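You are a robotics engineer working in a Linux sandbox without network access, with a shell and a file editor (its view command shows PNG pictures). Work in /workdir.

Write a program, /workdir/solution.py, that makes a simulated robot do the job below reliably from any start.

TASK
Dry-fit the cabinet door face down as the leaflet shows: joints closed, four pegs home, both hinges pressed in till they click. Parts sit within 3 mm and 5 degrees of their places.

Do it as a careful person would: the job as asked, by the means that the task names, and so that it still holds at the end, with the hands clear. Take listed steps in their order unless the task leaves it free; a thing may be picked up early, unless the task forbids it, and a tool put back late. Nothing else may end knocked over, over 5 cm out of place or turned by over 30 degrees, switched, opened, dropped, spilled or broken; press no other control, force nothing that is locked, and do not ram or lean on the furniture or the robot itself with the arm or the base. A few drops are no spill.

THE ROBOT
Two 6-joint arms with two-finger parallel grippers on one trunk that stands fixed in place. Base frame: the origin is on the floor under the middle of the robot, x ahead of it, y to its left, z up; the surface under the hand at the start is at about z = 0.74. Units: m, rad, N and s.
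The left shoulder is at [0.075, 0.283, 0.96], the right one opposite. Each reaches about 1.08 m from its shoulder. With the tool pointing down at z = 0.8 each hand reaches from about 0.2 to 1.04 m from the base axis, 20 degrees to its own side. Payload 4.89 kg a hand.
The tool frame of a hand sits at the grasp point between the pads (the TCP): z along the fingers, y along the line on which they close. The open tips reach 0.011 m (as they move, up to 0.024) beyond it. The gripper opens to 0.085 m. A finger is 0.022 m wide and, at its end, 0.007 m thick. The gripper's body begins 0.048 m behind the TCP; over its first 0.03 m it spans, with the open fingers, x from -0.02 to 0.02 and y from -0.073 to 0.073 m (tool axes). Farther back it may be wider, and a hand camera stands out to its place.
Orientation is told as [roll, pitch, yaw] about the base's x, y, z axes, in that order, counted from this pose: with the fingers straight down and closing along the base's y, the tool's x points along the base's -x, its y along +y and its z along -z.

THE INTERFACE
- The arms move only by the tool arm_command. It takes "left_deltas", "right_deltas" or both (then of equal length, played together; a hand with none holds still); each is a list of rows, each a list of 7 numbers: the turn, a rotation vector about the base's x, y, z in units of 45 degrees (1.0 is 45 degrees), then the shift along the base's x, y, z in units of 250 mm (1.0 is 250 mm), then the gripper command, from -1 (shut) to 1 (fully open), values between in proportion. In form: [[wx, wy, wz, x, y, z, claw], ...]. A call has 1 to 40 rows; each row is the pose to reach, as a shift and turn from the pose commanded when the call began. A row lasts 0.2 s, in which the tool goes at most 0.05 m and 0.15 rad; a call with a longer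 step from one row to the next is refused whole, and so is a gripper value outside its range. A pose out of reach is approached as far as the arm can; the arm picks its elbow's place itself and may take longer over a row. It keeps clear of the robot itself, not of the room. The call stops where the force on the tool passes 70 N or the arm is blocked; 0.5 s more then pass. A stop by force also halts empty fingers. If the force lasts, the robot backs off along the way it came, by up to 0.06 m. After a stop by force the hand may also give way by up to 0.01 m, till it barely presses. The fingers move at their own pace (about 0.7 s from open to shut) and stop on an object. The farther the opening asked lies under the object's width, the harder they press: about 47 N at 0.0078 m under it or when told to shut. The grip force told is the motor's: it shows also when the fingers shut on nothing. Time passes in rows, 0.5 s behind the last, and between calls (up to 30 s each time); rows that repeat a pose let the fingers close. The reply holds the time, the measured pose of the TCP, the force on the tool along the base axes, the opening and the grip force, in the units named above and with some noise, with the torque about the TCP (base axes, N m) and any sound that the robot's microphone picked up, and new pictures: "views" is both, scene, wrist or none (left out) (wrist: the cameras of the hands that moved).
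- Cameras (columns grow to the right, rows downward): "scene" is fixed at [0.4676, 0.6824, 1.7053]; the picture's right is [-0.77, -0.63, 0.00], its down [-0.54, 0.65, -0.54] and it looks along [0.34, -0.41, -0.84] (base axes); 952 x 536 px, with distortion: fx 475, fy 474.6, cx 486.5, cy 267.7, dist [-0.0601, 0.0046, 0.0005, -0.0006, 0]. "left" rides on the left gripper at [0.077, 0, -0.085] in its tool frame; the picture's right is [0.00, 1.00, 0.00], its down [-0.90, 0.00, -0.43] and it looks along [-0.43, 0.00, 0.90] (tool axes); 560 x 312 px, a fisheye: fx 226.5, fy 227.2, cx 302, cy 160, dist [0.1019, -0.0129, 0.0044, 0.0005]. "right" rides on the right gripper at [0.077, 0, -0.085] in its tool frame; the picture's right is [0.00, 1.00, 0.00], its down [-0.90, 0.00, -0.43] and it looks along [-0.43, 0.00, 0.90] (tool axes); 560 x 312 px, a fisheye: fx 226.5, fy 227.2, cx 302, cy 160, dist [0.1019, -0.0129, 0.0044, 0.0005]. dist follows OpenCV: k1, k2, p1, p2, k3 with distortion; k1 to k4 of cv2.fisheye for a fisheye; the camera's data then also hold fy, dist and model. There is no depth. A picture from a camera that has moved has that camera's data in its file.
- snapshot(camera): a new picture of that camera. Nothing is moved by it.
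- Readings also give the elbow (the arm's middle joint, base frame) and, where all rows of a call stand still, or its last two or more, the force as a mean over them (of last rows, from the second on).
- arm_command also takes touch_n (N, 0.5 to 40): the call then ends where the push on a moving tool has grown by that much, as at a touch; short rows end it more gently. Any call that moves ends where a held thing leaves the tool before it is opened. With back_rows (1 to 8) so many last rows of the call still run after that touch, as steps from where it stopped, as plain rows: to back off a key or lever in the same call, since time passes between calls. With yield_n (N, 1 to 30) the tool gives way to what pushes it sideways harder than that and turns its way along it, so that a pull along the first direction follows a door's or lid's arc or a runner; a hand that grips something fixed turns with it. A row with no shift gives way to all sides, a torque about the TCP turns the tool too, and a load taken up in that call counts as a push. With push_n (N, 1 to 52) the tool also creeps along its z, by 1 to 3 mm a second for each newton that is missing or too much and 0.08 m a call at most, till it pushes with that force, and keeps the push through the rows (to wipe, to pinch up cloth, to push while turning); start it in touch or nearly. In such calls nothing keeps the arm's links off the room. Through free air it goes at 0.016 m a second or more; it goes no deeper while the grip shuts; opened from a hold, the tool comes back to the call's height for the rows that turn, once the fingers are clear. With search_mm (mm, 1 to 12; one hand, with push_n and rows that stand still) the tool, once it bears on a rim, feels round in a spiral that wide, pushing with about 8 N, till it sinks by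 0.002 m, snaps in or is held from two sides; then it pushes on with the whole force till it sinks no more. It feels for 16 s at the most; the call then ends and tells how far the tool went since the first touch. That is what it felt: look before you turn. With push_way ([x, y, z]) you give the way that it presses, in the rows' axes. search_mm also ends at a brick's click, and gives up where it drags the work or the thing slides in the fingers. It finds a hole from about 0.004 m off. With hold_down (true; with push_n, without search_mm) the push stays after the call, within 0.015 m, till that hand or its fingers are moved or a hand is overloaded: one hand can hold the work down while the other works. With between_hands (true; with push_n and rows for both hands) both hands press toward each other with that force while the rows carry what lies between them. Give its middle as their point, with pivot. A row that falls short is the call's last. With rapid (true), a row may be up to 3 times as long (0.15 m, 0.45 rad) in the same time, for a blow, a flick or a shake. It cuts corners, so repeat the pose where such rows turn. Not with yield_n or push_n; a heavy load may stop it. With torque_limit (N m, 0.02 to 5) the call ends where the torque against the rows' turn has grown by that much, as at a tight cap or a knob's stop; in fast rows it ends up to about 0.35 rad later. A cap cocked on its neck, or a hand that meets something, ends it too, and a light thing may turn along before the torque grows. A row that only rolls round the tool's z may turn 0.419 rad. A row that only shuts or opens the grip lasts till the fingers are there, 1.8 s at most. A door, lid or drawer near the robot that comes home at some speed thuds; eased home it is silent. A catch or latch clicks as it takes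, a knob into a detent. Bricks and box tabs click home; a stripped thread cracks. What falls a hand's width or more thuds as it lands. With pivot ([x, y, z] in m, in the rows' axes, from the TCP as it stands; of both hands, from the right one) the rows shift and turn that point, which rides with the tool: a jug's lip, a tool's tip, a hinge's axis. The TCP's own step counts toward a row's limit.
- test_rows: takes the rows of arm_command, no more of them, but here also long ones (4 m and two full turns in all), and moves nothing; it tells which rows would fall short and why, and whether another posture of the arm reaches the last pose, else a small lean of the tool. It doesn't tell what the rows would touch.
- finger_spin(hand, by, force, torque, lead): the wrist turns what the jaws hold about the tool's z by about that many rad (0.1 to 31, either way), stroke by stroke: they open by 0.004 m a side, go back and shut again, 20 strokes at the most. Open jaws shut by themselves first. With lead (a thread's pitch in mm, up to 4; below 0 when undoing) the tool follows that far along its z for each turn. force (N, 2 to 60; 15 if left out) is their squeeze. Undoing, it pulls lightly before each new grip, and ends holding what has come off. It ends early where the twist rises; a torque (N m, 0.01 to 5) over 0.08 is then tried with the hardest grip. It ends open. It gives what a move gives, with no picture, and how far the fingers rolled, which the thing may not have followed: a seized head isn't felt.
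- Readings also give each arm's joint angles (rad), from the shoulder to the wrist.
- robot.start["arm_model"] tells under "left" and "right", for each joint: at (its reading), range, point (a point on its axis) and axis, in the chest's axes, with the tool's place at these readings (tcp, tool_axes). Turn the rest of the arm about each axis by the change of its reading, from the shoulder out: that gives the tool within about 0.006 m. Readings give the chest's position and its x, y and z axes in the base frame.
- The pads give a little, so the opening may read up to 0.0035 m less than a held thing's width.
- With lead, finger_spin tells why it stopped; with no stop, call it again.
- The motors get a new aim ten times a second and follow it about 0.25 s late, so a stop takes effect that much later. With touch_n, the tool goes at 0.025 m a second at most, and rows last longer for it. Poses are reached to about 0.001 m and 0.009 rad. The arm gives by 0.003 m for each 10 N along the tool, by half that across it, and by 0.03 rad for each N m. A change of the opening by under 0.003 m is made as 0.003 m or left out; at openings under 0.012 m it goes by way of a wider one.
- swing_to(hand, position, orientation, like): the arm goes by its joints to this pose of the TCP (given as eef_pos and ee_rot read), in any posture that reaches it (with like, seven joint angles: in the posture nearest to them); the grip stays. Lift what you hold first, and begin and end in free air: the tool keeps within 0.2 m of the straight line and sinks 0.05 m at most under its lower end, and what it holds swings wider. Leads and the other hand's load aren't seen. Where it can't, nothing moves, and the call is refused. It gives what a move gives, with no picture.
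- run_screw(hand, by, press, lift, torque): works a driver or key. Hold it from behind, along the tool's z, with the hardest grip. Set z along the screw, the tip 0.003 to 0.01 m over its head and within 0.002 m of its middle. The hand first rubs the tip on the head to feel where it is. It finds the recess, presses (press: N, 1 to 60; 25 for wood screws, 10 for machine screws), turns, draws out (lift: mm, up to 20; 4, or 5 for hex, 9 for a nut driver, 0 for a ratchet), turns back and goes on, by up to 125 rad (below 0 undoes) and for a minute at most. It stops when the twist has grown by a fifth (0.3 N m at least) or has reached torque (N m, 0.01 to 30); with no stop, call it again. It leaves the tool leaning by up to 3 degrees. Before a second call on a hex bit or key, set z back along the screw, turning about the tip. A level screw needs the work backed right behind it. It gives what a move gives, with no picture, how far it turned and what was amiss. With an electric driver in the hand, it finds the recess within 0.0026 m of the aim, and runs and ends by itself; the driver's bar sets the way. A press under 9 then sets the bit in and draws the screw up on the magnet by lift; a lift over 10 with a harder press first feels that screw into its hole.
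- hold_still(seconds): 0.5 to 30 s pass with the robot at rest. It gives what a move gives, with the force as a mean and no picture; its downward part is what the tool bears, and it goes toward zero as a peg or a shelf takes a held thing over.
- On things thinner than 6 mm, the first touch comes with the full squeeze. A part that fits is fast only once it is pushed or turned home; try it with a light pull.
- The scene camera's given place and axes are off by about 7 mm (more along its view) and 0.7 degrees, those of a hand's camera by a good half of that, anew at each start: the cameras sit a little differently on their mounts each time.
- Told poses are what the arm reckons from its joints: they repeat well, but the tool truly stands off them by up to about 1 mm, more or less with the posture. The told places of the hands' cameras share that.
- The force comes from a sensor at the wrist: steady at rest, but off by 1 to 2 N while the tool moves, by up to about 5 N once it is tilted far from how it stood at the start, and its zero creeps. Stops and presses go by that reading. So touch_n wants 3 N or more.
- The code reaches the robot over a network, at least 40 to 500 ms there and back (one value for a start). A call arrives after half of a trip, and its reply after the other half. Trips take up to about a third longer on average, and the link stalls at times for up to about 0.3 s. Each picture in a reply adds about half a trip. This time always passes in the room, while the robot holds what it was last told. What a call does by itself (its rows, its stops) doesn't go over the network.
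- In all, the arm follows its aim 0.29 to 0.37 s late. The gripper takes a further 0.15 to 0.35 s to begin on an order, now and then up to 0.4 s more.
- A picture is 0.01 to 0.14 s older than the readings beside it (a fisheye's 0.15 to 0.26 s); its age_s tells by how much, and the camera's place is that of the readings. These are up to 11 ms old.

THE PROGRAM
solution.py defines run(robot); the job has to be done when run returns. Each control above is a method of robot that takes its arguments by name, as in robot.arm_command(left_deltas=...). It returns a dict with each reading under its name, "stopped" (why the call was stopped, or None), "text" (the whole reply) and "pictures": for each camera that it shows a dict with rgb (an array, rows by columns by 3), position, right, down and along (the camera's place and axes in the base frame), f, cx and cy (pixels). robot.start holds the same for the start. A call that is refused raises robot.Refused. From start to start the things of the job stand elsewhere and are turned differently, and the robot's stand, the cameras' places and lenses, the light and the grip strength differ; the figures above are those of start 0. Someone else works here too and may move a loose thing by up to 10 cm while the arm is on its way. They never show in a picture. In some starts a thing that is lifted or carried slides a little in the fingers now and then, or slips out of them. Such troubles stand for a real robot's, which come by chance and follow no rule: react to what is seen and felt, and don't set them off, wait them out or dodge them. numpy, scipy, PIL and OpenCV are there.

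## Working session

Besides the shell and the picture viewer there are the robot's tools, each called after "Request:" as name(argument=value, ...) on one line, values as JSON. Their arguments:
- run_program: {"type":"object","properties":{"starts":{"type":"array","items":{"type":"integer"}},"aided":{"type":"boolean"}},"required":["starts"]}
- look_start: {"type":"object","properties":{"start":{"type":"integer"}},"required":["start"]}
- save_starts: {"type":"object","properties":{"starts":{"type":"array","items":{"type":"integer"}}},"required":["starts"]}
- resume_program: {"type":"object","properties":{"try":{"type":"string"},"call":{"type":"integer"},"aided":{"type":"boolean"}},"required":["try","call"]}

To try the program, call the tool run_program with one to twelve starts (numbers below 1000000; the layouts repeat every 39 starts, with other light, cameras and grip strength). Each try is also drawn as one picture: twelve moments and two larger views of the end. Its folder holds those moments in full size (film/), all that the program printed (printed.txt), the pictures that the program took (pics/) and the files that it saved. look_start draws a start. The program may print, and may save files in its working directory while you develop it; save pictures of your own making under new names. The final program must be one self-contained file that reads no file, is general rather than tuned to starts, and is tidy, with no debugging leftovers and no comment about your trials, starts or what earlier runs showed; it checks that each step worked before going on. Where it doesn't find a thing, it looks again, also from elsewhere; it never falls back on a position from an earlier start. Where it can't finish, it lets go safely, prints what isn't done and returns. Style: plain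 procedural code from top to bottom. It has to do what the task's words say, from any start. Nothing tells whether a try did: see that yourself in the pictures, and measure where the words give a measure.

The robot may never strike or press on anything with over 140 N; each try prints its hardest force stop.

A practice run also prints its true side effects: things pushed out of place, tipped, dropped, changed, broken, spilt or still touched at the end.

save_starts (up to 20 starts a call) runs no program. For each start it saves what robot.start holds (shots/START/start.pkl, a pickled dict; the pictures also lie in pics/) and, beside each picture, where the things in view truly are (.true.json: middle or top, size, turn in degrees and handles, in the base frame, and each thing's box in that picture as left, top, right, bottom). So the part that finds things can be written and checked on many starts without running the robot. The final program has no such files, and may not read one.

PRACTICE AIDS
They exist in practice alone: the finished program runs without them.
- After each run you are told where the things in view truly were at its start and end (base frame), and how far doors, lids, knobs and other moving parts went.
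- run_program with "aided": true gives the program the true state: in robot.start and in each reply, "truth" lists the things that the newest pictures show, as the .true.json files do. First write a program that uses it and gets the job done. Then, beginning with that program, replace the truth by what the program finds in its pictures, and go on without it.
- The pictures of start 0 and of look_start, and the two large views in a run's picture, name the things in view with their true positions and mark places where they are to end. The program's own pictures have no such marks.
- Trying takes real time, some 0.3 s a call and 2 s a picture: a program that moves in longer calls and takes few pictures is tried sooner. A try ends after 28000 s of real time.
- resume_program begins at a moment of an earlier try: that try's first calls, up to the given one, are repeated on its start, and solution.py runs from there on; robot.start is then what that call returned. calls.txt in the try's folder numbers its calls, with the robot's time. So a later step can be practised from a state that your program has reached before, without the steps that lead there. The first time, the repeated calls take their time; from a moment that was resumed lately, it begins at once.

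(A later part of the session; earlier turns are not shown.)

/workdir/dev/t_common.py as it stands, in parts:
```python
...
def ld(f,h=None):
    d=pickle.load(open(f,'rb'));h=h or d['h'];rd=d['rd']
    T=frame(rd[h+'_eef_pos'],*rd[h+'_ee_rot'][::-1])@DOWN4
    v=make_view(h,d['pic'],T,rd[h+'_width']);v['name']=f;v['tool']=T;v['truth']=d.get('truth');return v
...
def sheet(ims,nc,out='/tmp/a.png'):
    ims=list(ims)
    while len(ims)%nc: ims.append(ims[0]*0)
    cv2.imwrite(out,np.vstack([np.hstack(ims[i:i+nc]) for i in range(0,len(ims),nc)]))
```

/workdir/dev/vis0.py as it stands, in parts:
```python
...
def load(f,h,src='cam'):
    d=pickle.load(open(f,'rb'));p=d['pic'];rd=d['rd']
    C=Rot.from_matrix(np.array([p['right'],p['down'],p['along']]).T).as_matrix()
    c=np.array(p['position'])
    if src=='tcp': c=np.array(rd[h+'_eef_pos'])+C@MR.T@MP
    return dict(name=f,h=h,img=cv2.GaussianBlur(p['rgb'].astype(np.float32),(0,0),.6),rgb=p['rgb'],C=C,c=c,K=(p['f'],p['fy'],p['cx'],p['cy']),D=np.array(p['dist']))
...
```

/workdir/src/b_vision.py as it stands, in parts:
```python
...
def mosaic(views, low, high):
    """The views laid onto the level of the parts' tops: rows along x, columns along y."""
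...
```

```bash
cd /workdir; cat dev/motion0.py; cat dev/t_common.py; cat dev/t_fl.py; cat dev/explib.py; ls runs
```

```text
import numpy as np, cv2, pickle
from scipy.spatial.transform import Rotation as Rot
DOWN=np.diag([-1.,1.,-1.])
X,Y,Z=np.eye(3)
S={}
SIDE={'left':1,'right':-1}
def turn(v): return Rot.from_rotvec(v).as_matrix()
def rotvec(R): return Rot.from_matrix(R).as_rotvec()
def wrap(a): return (a+np.pi)%(2*np.pi)-np.pi
def rot(yaw=0,pitch=0,roll=0): return Rot.from_euler('xyz',[roll,pitch,yaw],degrees=True).as_matrix()@DOWN
def take(r):
    S['last']=r
    for h in SIDE:
        if h+'_eef_pos' in r:
            S[h+'p']=np.array(r[h+'_eef_pos']);S[h+'R']=Rot.from_euler('xyz',r[h+'_ee_rot']).as_matrix()@DOWN
    return r
def init(robot):
    S['robot']=robot;take(robot.start);S['leftg']=S['rightg']=1.
def posture(h,p,R):
    a=R[:,2];W=p-.242*a-[.06,.42*SIDE[h],.96]
    r=np.hypot(*W[:2]);th=np.arctan2(W[1],W[0])+SIDE[h]*np.arcsin(min(1,.134/r))
    n=np.array([-np.sin(th),np.cos(th),0]);e=np.cross(a,n);e/=np.linalg.norm(e)
    q=W-.1*e;q-=n*(q@n)
    return np.linalg.norm(q),th,np.arctan2(np.cross(-R[:,0],e)@a,-R[:,0]@e)
def reaches(h,p,R):
    d,_,q=posture(h,np.array(p),R);return d<.805 and abs(q)<2.9
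def split(h,p,R):
    ax=np.cross(-Z,R[:,2]);lean=ax/(np.linalg.norm(ax)+1e-12)*np.arccos(np.clip(-R[2,2],-1,1))
    Q=turn(-lean)@R@DOWN;th=posture(h,p,R)[1]
    return np.r_[p,lean[:2],th+wrap(np.arctan2(Q[1,0],Q[0,0])-th)]
def go(h,p=None,R=None,w=None,step=.045,hold=1,**k):
    p0,R0=S[h+'p'],S[h+'R']
    p=p0 if p is None else np.array(p,float);R=R0 if R is None else R
    if w is not None:S[h+'g']=float(np.clip(w/.085*2-1,-1,1))
    a,b=split(h,p0,R0),split(h,p,R)
    n=int(max(1,np.ceil(np.linalg.norm(p-p0)/step),np.ceil(np.linalg.norm((b-a)[3:])/.14)))
    ts=[(i+1)/n for i in range(n)]+[1]*hold
    for i in range(0,len(ts),20):
        rows=[]
        for t in ts[i:i+20]:
            s=a+(b-a)*t;Rs=turn([s[3],s[4],0])@turn(Z*s[5])@DOWN
            rows.append([*(rotvec(Rs@R0.T)/(np.pi/4)),*((s[:3]-p0)/.25),S[h+'g']])
        r=take(S['robot'].arm_command(**{h+'_deltas':rows},**k));p0,R0=s[:3],Rs
        if r['stopped']: print('STOP',r['stopped']);break
    return r
def snap(c,name):
    r=S['robot'].snapshot(camera=c);p=r['pictures'][c]
    for t in r.get('truth',[]) if isinstance(r.get('truth'),list) else []:
        S.setdefault('truth',{})[(t['name'],tuple(t['centre']))]=t
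    pickle.dump(dict(pic=p,h=c,truth=r.get('truth'),rd={k:v for k,v in S['last'].items() if k not in('pictures','arm_model')}),open(name+'.pkl','wb'))
    return r
def aimpose(target,dist,R):
    along=R@np.array([-.26,0,.966])
    return np.array(target)-along*dist-R@np.array([.077,0,-.085])
import sys,glob,pickle,time
for f in sorted(glob.glob('/workdir/src/[a-y]_*.py')): exec(compile(open(f).read(),f,'exec'))
np.set_printoptions(precision=4,suppress=True,linewidth=200)
DOWN4=np.diag([-1.,1,-1,1])
def ld(f,h=None):
    d=pickle.load(open(f,'rb'));h=h or d['h'];rd=d['rd']
    T=frame(rd[h+'_eef_pos'],*rd[h+'_ee_rot'][::-1])@DOWN4
    v=make_view(h,d['pic'],T,rd[h+'_width']);v['name']=f;v['tool']=T;v['truth']=d.get('truth');return v
KN={'grooved rail':'rail','beadboard plank':'plank','cup hinge':'hinge','walnut peg':'peg','plain stile':'plain stile','hinge stile':'hinge stile'}
def truth(run):
    T=pickle.load(open(run+'/truth.pk','rb'));out=[]
    b=[t for t in T if t['name']=='door parts board'][0]['centre']
    out.append(dict(kind='hinge stile',c=np.array([b[0]+.125,b[1],.758]),yaw=-90,tilt=0))
    for t in T:
        if t['name'] in KN and t['name']!='hinge stile': out.append(dict(kind=KN[t['name']],c=np.array(t['centre']),yaw=t['yaw'],tilt=t['tilt']))
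    return out
def draw(v,group,sc=3):
    im=cv2.resize(v['image'][:,:,::-1].clip(0,255).astype(np.uint8),None,fx=sc,fy=sc,interpolation=cv2.INTER_CUBIC)
    m=cv2.resize((v['room']>0).astype(np.uint8),None,fx=sc,fy=sc);im[cv2.morphologyEx(m,cv2.MORPH_GRADIENT,np.ones((2,2)))>0]=(255,128,0)
    for p in group:
        f=find_edges(p,v,3)
        if f:
            for u,w,o in zip(project(v,f[0]),f[2],f[3]): cv2.circle(im,tuple(np.round((u+.5)*sc-.5).astype(int)),1,(0,255,0) if w>.5 and abs(o)<1.2 else (0,0,255),-1)
    return im
def sheet(ims,nc,out='/tmp/a.png'):
    ims=list(ims)
    while len(ims)%nc: ims.append(ims[0]*0)
    cv2.imwrite(out,np.vstack([np.hstack(ims[i:i+nc]) for i in range(0,len(ims),nc)]))
exec(open('/workdir/dev/t_common.py').read())
idn=pickle.load(open('/tmp/id2.pk','rb'))
pads=dict(kind='pads',pose=np.eye(4))
for dc in ():
    R=[];A=[]
    for s in (0,10,13,21,24,36):
        mounts.update(idn[s][0]);allv=[ld(f) for f in sorted(glob.glob(f'runs/007_start{s}/[cs]*.pkl'))]
        for v in allv: v['centre']=v['centre']+dc
        for h in SIDE:
            vs=[v for v in allv if v['hand']==h];st=dict(kind='hinge stile',pose=flat(idn[s][1][0]['pose'],.768))
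            fit([st],vs,(3,2,1.5),give=1e-5,calibrate=True)
            R.append(np.median(np.median([find_edges(pads,v,5)[3] for v in vs],axis=0).reshape(-1,8),axis=1))
            A.append(np.median(abs(np.concatenate([f[3] for f in (find_edges(st,v,2) for v in vs) if f]))))
    print(dc,np.median(R,axis=0).round(2),np.mean(A))
def rect(v,T,z,n=450,half=.045):
    g=np.linspace(half,-half,n);x,y=np.meshgrid(g,g,indexing='ij')
    im=sample(v['image'],project(v,apply(T,np.dstack([x,y,x*0+z]))),cv2.INTER_CUBIC).clip(0,255).astype(np.uint8)[:,:,::-1].copy()
    for a in np.arange(-.04,.041,.01):
        for b in np.arange(-.04,.041,.01): cv2.circle(im,(int((half-b)/2/half*n),int((half-a)/2/half*n)),1,(0,255,0) if abs(a)+abs(b)>1e-6 else (0,0,255),-1)
    return im
mounts.clear()
vs=[ld(f,'left') for f in sorted(glob.glob('runs/003_start2/stile[0-9].pkl')+glob.glob('runs/003_start2/stileb[0-9].pkl')+glob.glob('runs/003_start2/hinge[0-9].pkl'))]
st=dict(kind='hinge stile',pose=frame([.9,.13,.768]))
fit([st],vs,(12,8,5,3,2),give=1e-5,calibrate=True);fit([st,pads],vs,(5,3,2,1.5),give=1e-5,calibrate=True);print(st,agreement(st,vs))
pickle.dump(dict(mounts),open('/tmp/m2.pk','wb'));ims=[]
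for f in('runs/005_start2/in7.pkl','runs/006_start2/in7.pkl'):
    v=ld(f,'left');s2=dict(st);fit([s2],[v],(5,3,2,1.5),give=1e-5);print(s2['pose'][:3,3],agreement(s2,[v]))
    T=s2['pose']@frame([.0025,.07,0]);ims+=[rect(v,T,.002),rect(v,T,.066)]
for k in range(3):
    v=ld(f'runs/005_start2/up{k}.pkl','left');pl=spot(['standing hinge'],[v],(.65,0),(.85,.3))['standing hinge'][0];p=recognise('standing hinge',pl[1:],[v]);print(pl,p)
    T=flat(p['pose'],.788);ims+=[rect(v,T,-.025),rect(v,T,.039)]
mounts.update(pickle.load(open('/tmp/id3.pk','rb'))[10][0])
v=[ld(f) for f in sorted(glob.glob('runs/007_start10/p*hinge*.pkl'))][0];T=frame([.901,.32,.788]);ims+=[rect(v,T,-.025),rect(v,T,.039)]
sheet(ims,4)
import numpy as np, cv2, pickle, time
from scipy.spatial.transform import Rotation as Rot
R0=np.diag([-1.,1.,-1.])
S={}
def rot(yaw=0,pitch=0,roll=0):
    return Rot.from_euler('xyz',[roll,pitch,yaw],degrees=True).as_matrix()@R0
def take(r):
    S['last']=r
    for h in('left','right'):
        if h+'_eef_pos' in r:
            S[h+'p']=np.array(r[h+'_eef_pos']);S[h+'R']=Rot.from_euler('xyz',r[h+'_ee_rot']).as_matrix()@R0
    return r
def init(robot):
    S['robot']=robot;take(robot.start);S['leftg']=S['rightg']=1.;S['n']=0
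def go(h,p=None,R=None,w=None,step=.045,hold=0,**k):
    p0,Ra=S[h+'p'],S[h+'R']
    p=p0 if p is None else np.array(p,float);R=Ra if R is None else R
    if w is not None:S[h+'g']=float(np.clip(w/.085*2-1,-1,1))
    rv=Rot.from_matrix(R@Ra.T).as_rotvec();d=p-p0
    n=int(max(1,np.ceil(np.linalg.norm(d)/step),np.ceil(np.linalg.norm(rv)/.14)))
    rows=[list(rv*t/(np.pi/4))+list(d*t/.25)+[S[h+'g']] for t in [(i+1)/n for i in range(n)]+[1]*hold]
    return take(S['robot'].arm_command(**{h+'_deltas':rows},**k))
def snap(c,name):
    r=S['robot'].snapshot(camera=c)
    p=r['pictures'][c]
    pickle.dump(dict(pic=p,truth=r.get('truth'),rd={k:v for k,v in S['last'].items() if k not in('pictures','arm_model')}),open(name+'.pkl','wb'))
    return p
def show(tag,h):
    r=S['last'];print(tag,r['clock'],(r['stopped'] or '')[:22],r[h+'_eef_pos'],r[h+'_ee_rot'],'F',r[h+'_contact_force'],'T',r[h+'_torque'],'w',r[h+'_width'],r[h+'_finger_force'])
def camto(h,target,dist,R):
    along=R@np.array([-.43,0,.9]);along/=np.linalg.norm(along)
    c=np.array(target)-along*dist
    return go(h,c-R@np.array([.077,0,-.085]),R,hold=2)
def tip(w): return .011+np.sqrt(.0575**2-(w/2-.0055)**2)-.044
def rel(h,d,n=1,hold=0,w=None,rv=(0,0,0),**k):
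    if w is not None:S[h+'g']=float(np.clip(w/.085*2-1,-1,1))
    d=np.array(d,float);rv=np.array(rv,float)
    rows=[list(rv*t/(np.pi/4))+list(d*t/.25)+[S[h+'g']] for t in [(i+1)/n for i in range(n)]+[1]*hold]
    return take(S['robot'].arm_command(**{h+'_deltas':rows},**k))
def grip(h,w): return rel(h,[0,0,0],1,4,w)
def fine(h,p,R):
    go(h,p,R,hold=1);go(h,p,R,hold=1)
def pick(h,p,R,w,name=None):
    p=np.array(p)
    go(h,p+[0,0,.07],R,w);fine(h,p+[0,0,.03],R);go(h,p,R,step=.01);show('down',h);grip(h,0);show('grip',h)
    rel(h,[0,0,.06],3);show('up',h)
def creep(h,d,n,tag,lim=40):
    for i in range(n):
        r=rel(h,d,1,2);show(tag,h)
        if r.get('sounds') or 'sound' in r['text'] or 'click' in r['text']: print([l for l in r['text'].split('\n') if 'sound' in l or 'click' in l])
        if np.linalg.norm(r[h+'_contact_force'])>lim or r['stopped']: break
003_start2
004_start2
005_start2
006_start2
007_start0
007_start10
007_start12
007_start13
007_start21
007_start22
007_start24
007_start30
007_start33
007_start36
007_start38
007_start4
```

View /tmp/a.png

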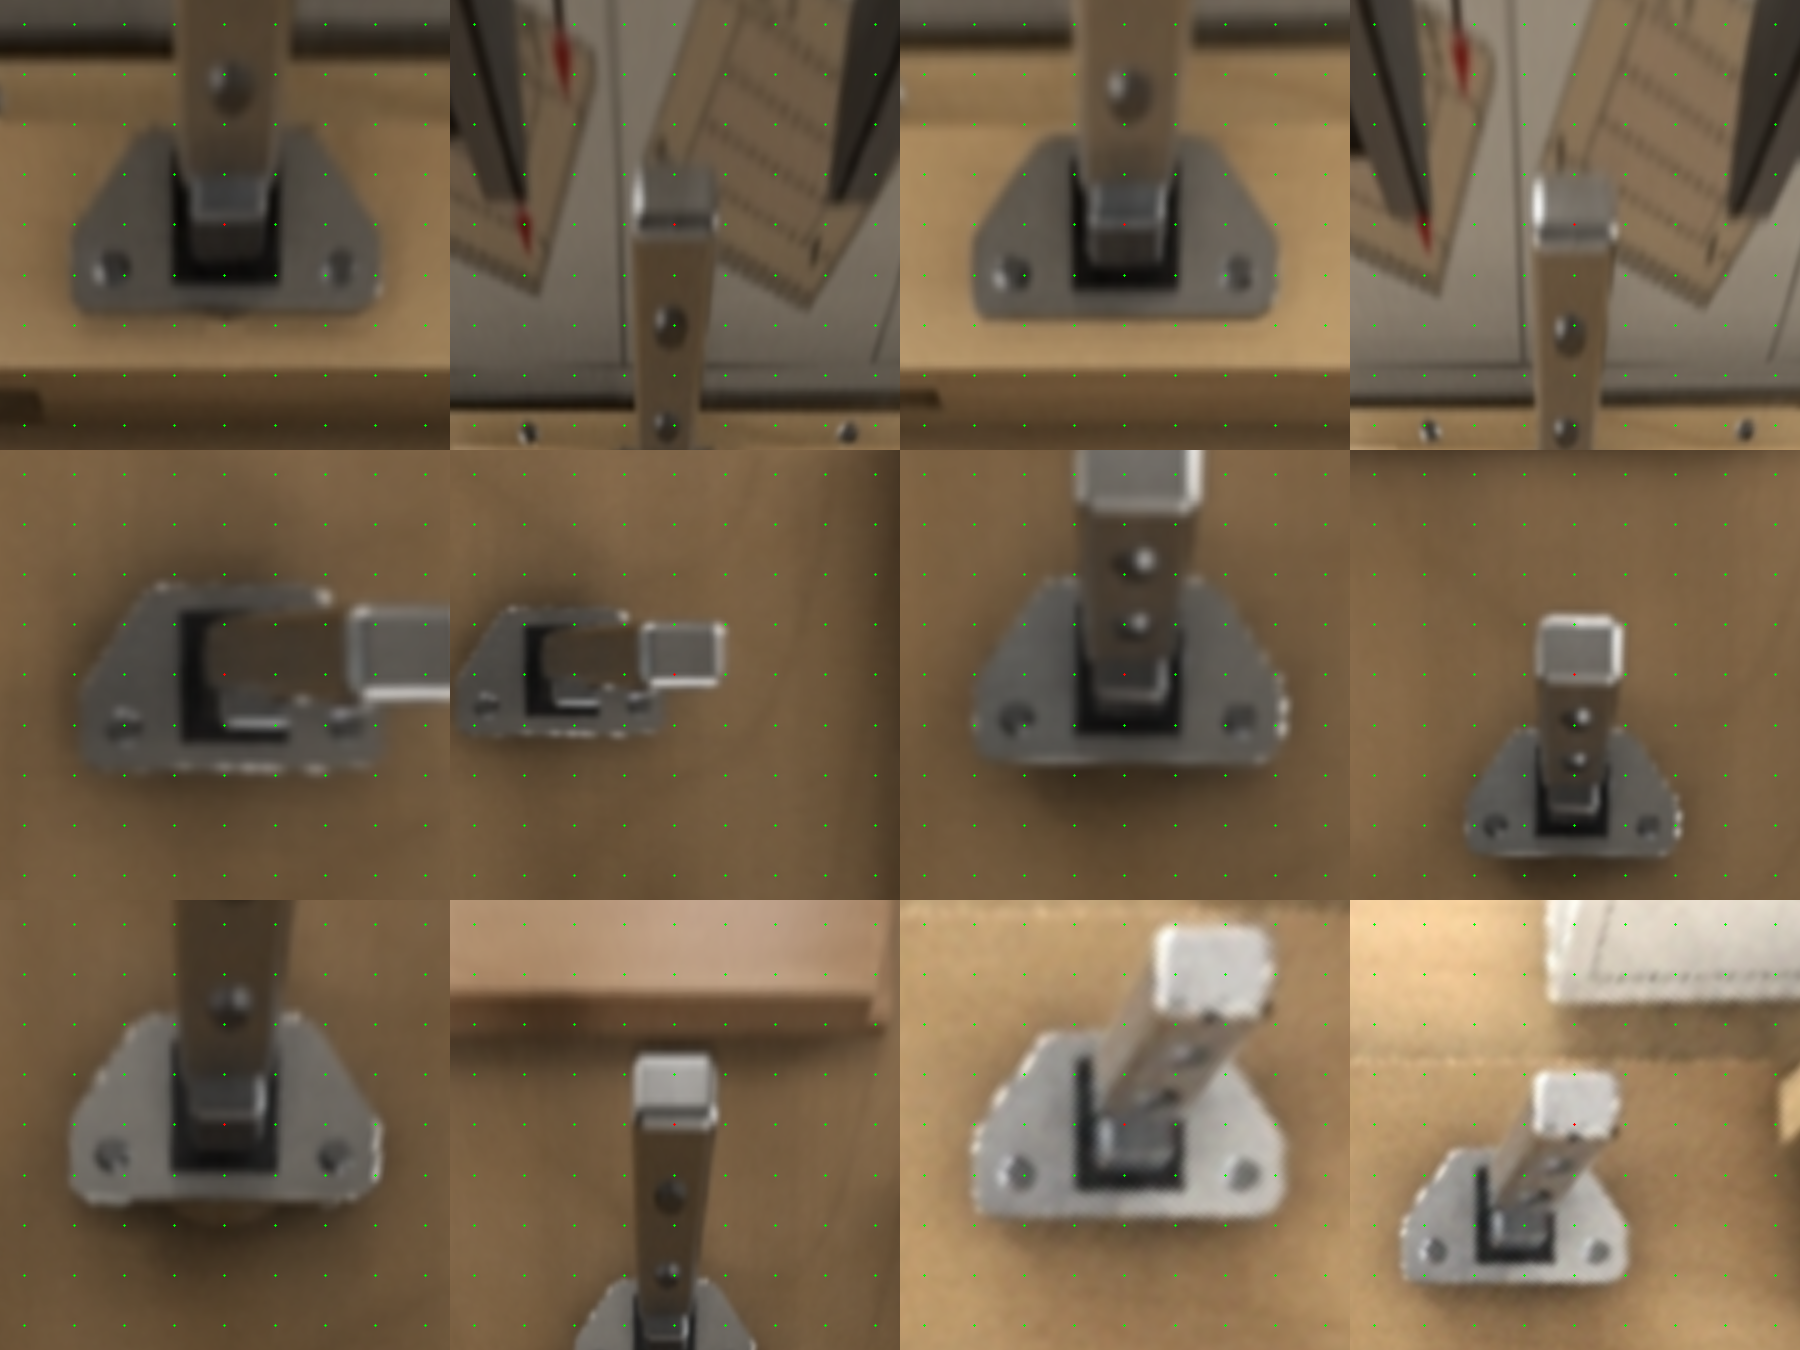

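```bash
cd /workdir; sed -n '/^def run/,$p' solution.py; python3 - <<'E'
import json,glob,collections
c=collections.Counter()
for s in range(39):
    t=json.load(open(f'shots/{s}/pics/000_scene.true.json'))
    t=t if isinstance(t,list) else t.get('things',t)
    for o in t: c[o['name']]+=1
    L=[o for o in t if 'leaflet' in o['name']];B=[o for o in t if 'board' in o['name'] and 'plank' not in o['name']]
    if s<14: print(s,[(o.get('centre') or o.get('top'),o['size'],o['yaw']) for o in L],[(o.get('centre') or o.get('top')) for o in B])
print(c)
E
```

```text
def run(robot):
    init(robot)
    go('right',[.55,-.45,1.1],rot(0))
    k=0
    for h,ys in(('left',[.2,.43,.66]),('right',[-.02,-.23,-.44])):
        pts=[(.66,y,0) for y in ys]+[(.86,y,-10) for y in ys[::-1]]
        for x,y,pt in pts:
            if not reaches(h,[x,y,1.02],rot(0,pt)): print('unreach',x,y)
            go(h,[x,y,1.02],rot(0,pt),hold=2);snap(h,f's{k:02d}');k+=1
        go(h,[.55,.5*SIDE[h],1.08],rot(0))
    T=list(S['truth'].values())
    b=np.array([t for t in T if t['name']=='door parts board'][0]['centre']);st=np.array([b[0]+.125,b[1],.768])
    for h in SIDE:
        k=0
        for yaw,pt,d in((0,-10,.26),(70,0,.26),(-70,0,.26),(0,-30,.22),(120*-SIDE[h],0,.26)):
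            R=rot(yaw,pt);p=aimpose(st,d,R)
            while not reaches(h,p,R) or p[0]>st[0]-.02:
                v=p[:2]-[.06,.42*SIDE[h]];p[:2]-=.01*v/np.linalg.norm(v)
            go(h,p,R,hold=2);snap(h,f'c_{h}{k}');k+=1
        go(h,[.55,.5*SIDE[h],1.08],rot(0))
    last=None
    for i,t in enumerate(sorted([t for t in T if t['name'] in('cup hinge','grooved rail','plain stile','beadboard plank')],key=lambda t:-t['centre'][1])):
        c=np.array(t['centre']);h='left' if c[1]>0 else 'right'
        if last and last!=h: go(last,[.55,.5*SIDE[last],1.08],rot(0))
        last=h
        for k,(yaw,pt) in enumerate(((-35,-5),(35,-5))):
            R=rot(yaw,pt);p=aimpose(c,.22,R)
            while not reaches(h,p,R):
                v=p[:2]-[.06,.42*SIDE[h]];p[:2]-=.01*v/np.linalg.norm(v)
            go(h,p,R,hold=2);snap(h,f"p{i}_{t['name'].split()[-1]}{k}")
    pickle.dump(list(S['truth'].values()),open('truth.pk','wb'))
0 [] [[0.775, 0.18, 0.751]]
1 [] [[0.775, 0.13, 0.751]]
2 [] [[0.775, 0.13, 0.751]]
3 [] [[0.775, 0.13, 0.751]]
4 [] [[0.775, 0.23, 0.751]]
5 [] [[0.775, 0.18, 0.751]]
6 [] [[0.775, 0.13, 0.751]]
7 [([1.065, 0.13, 0.873], [0.42, 0.193, 0.265], -90.0)] [[0.775, 0.13, 0.751]]
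8 [] [[0.775, 0.13, 0.751]]
9 [] [[0.775, 0.13, 0.751]]
10 [] [[0.775, 0.08, 0.751]]
11 [] [[0.775, 0.13, 0.751]]
12 [] [[0.775, 0.18, 0.751]]
13 [] [[0.825, 0.03, 0.751]]
Counter({'walnut peg': 155, 'beadboard plank': 117, 'grooved rail': 78, 'cup hinge': 78, 'plain stile': 39, 'door parts board': 39, 'hinge stile': 19, 'cabinet door leaflet': 2})
```

View /tmp/lay1.png

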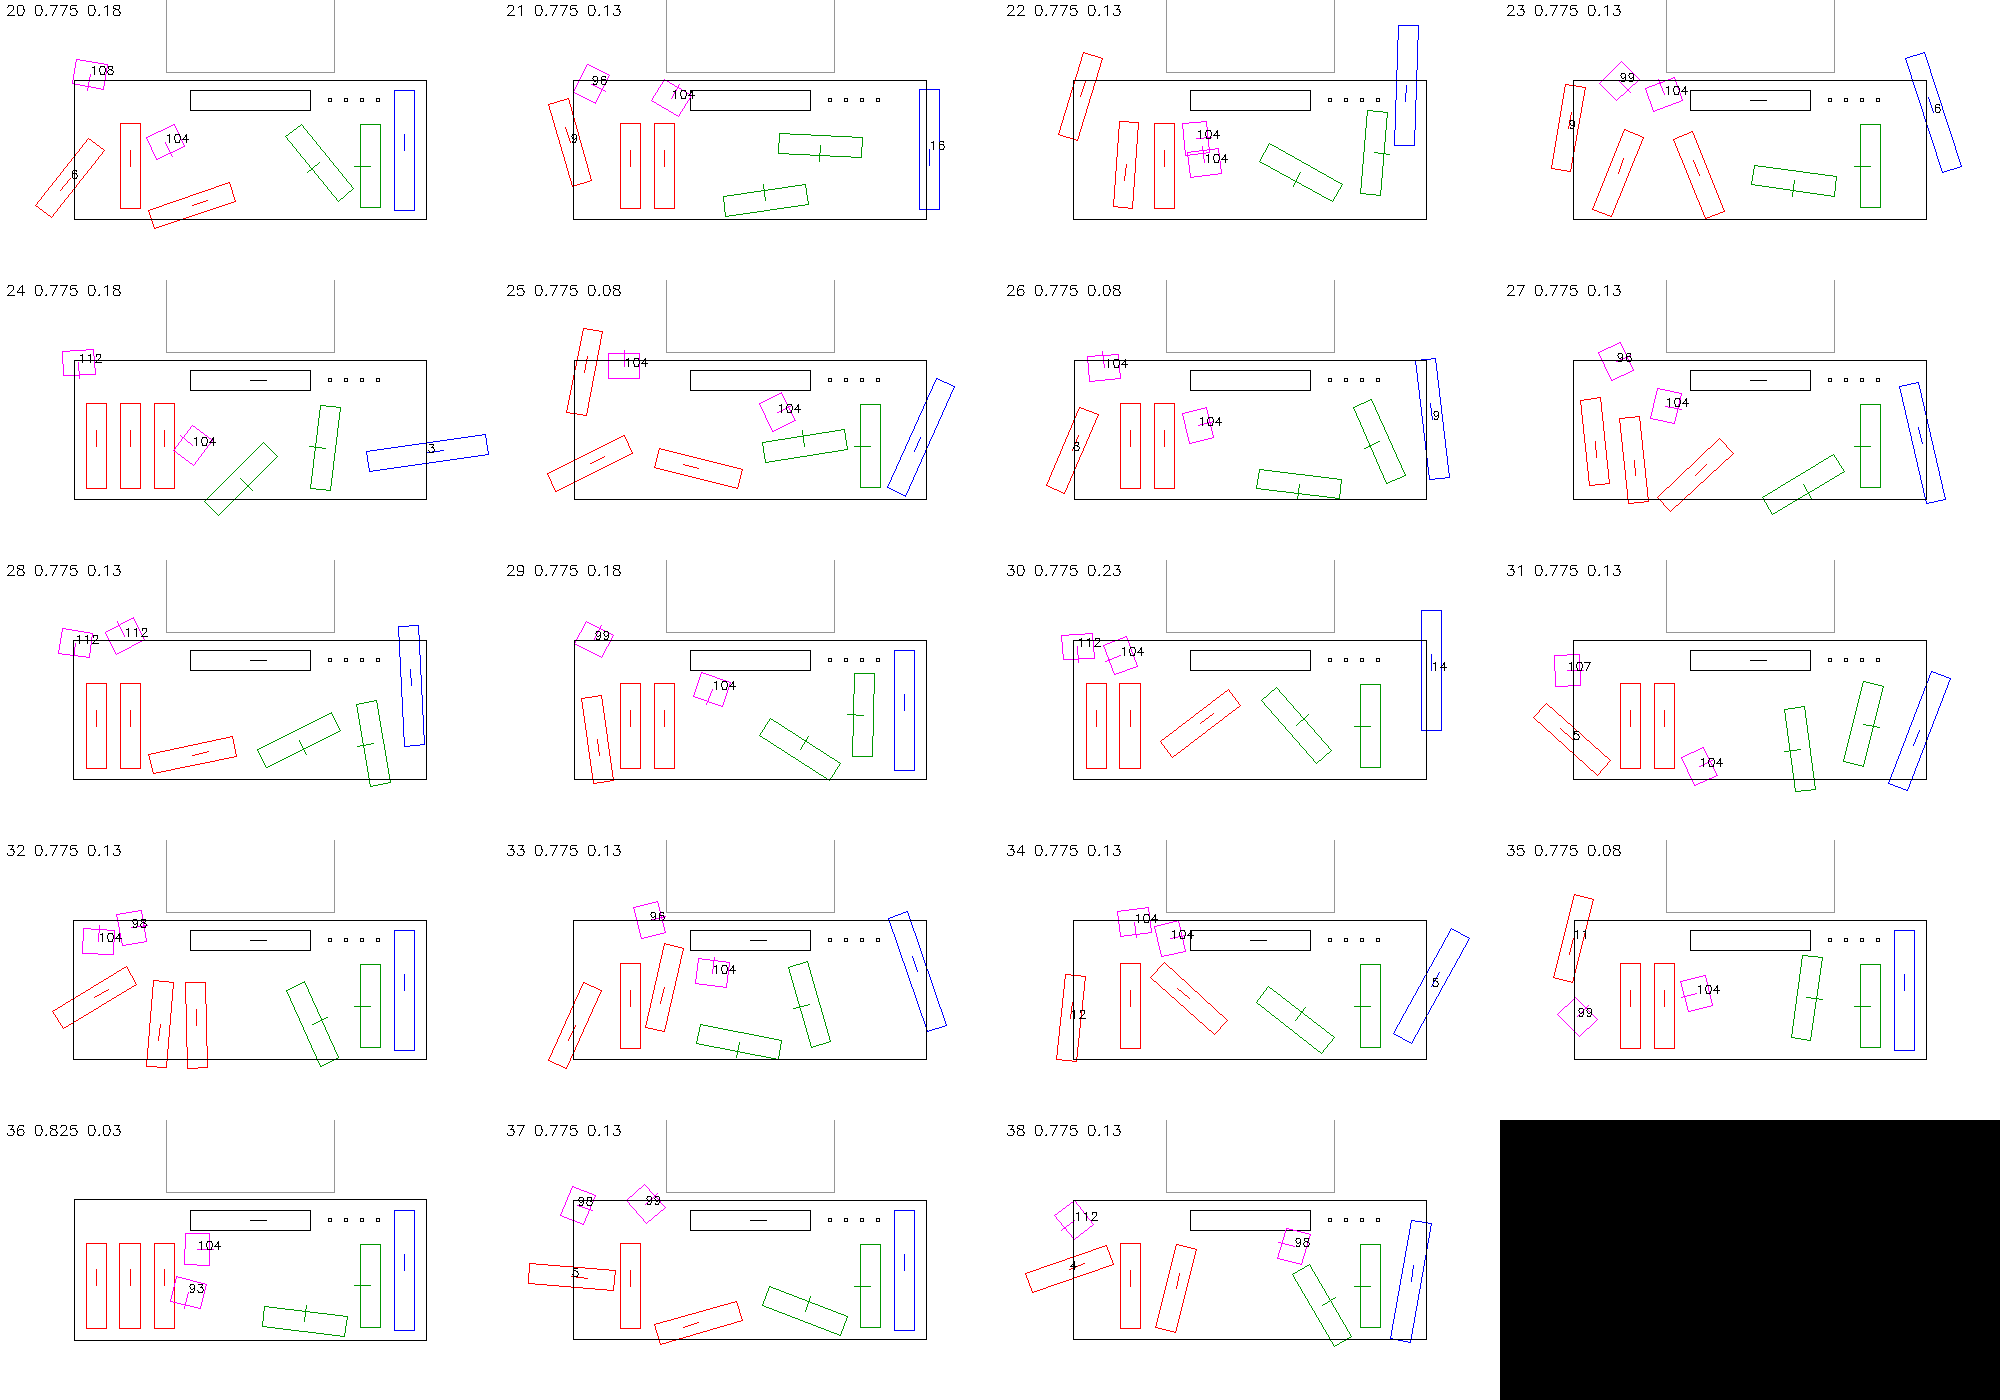

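View /workdir/runs/007_start33/film.png

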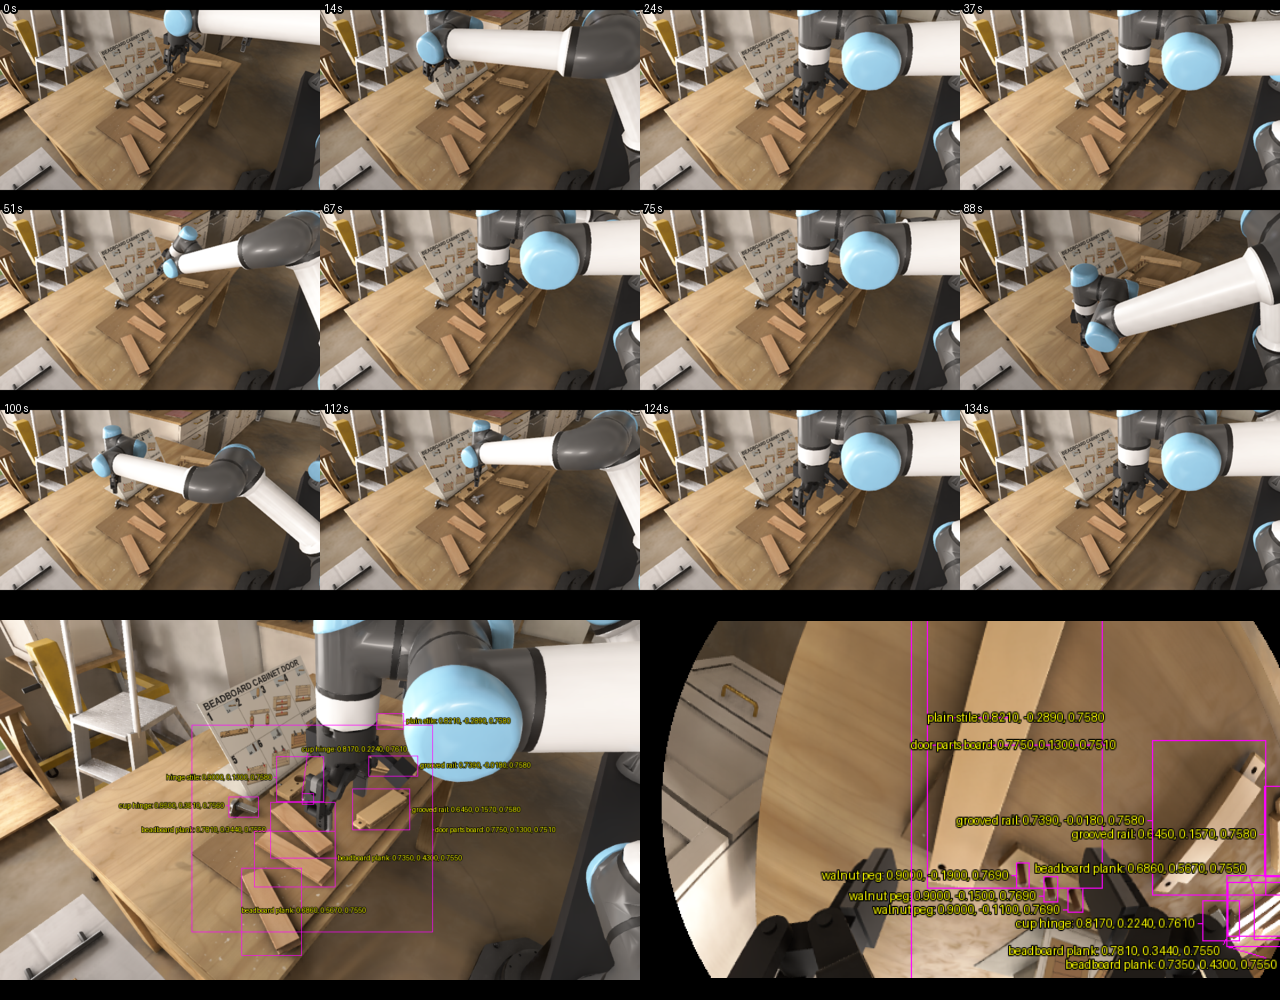

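```bash
cd /workdir; cat dev/t_id.py; python3 - <<'E'
exec(open('/workdir/dev/t_common.py').read())
idn=pickle.load(open('/tmp/id3.pk','rb'))
ims=[]
for s in (0,13,21,33):
    mounts.update(idn[s][0]);vs=[ld(f) for f in sorted(glob.glob(f'runs/007_start{s}/[cs]*.pkl'))]
    d=idn[s][1][0]['pose'][:3,3]
    CELL=0.001
    m=mosaic(vs,(d[0]-.08,d[1]-.45),(d[0]+.2,d[1]+.45))
    ims.append(cv2.resize(m[::-1,::-1,::-1].clip(0,255).astype(np.uint8)[:280,:900],None,fx=1.5,fy=1.5))
sheet(ims,1)
E
```

```text
exec(open('/workdir/dev/t_common.py').read())
out={}
for s in (0,4,10,12,13,21,24,30,36,38,22,33):
    mounts.clear()
    run=f'runs/007_start{s}';vs=[ld(f) for f in sorted(glob.glob(run+'/s[0-9]*.pkl'))];T=truth(run)
    pl=pickle.load(open(run+'/spot.pk','rb'))
    _,x,y,yaw=pl['hinge stile'][0]
    cs=[ld(f) for f in sorted(glob.glob(run+'/c_*.pkl'))]
    for h in SIDE:
        st=dict(kind='hinge stile',pose=frame([x,y,BOARD+.019],wrap(2*yaw)/2))
        fit([st],[v for v in vs+cs if v['hand']==h],(12,8,8,5,5,3,2,1.5),give=1e-5,calibrate=True)
    pl=spot(['hinge stile','plain stile','rail','plank','hinge','standing hinge'],vs,(.53,-.62),(1.17,.86))
    print(s);t0=time.time();found=[]
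    for k,L in pl.items():
        o=[];kk=k.replace('standing ','')
        for sc,x,y,yaw in L[:COUNT[kk]+(4 if k=='plank' else 2)]:
            p=recognise(k,(x,y,yaw),vs)
            if 'pose' not in p: continue
            c=p['pose'][:3,3]
            if kk in WOOD: c=apply(p['pose'],[0,0,-WOOD[kk][2]/2])
            tt=min([t for t in T if t['kind']==kk],key=lambda t:np.hypot(*(t['c'][:2]-c[:2])));d=np.linalg.norm(tt['c']-c)
            da=(yaw_of(p['pose'])/DEG-tt['yaw']-{'rail':0}.get(k,90));da=(da+90)%180-90 if kk in('rail','plank') else (da+180)%360-180
            o.append(f"{sc:.2f}/{p['score']:.2f}"+(f"*({d*1e3:.0f},{da:.0f},{lean_of(p['pose'])/DEG-tt['tilt']:.0f})" if d<.02 else ''))
            if d<.005: found.append(p)
        print('   ',k,*o)
    out[s]=(dict(mounts),found)
pickle.dump(out,open('/tmp/id.pk','wb'))
```

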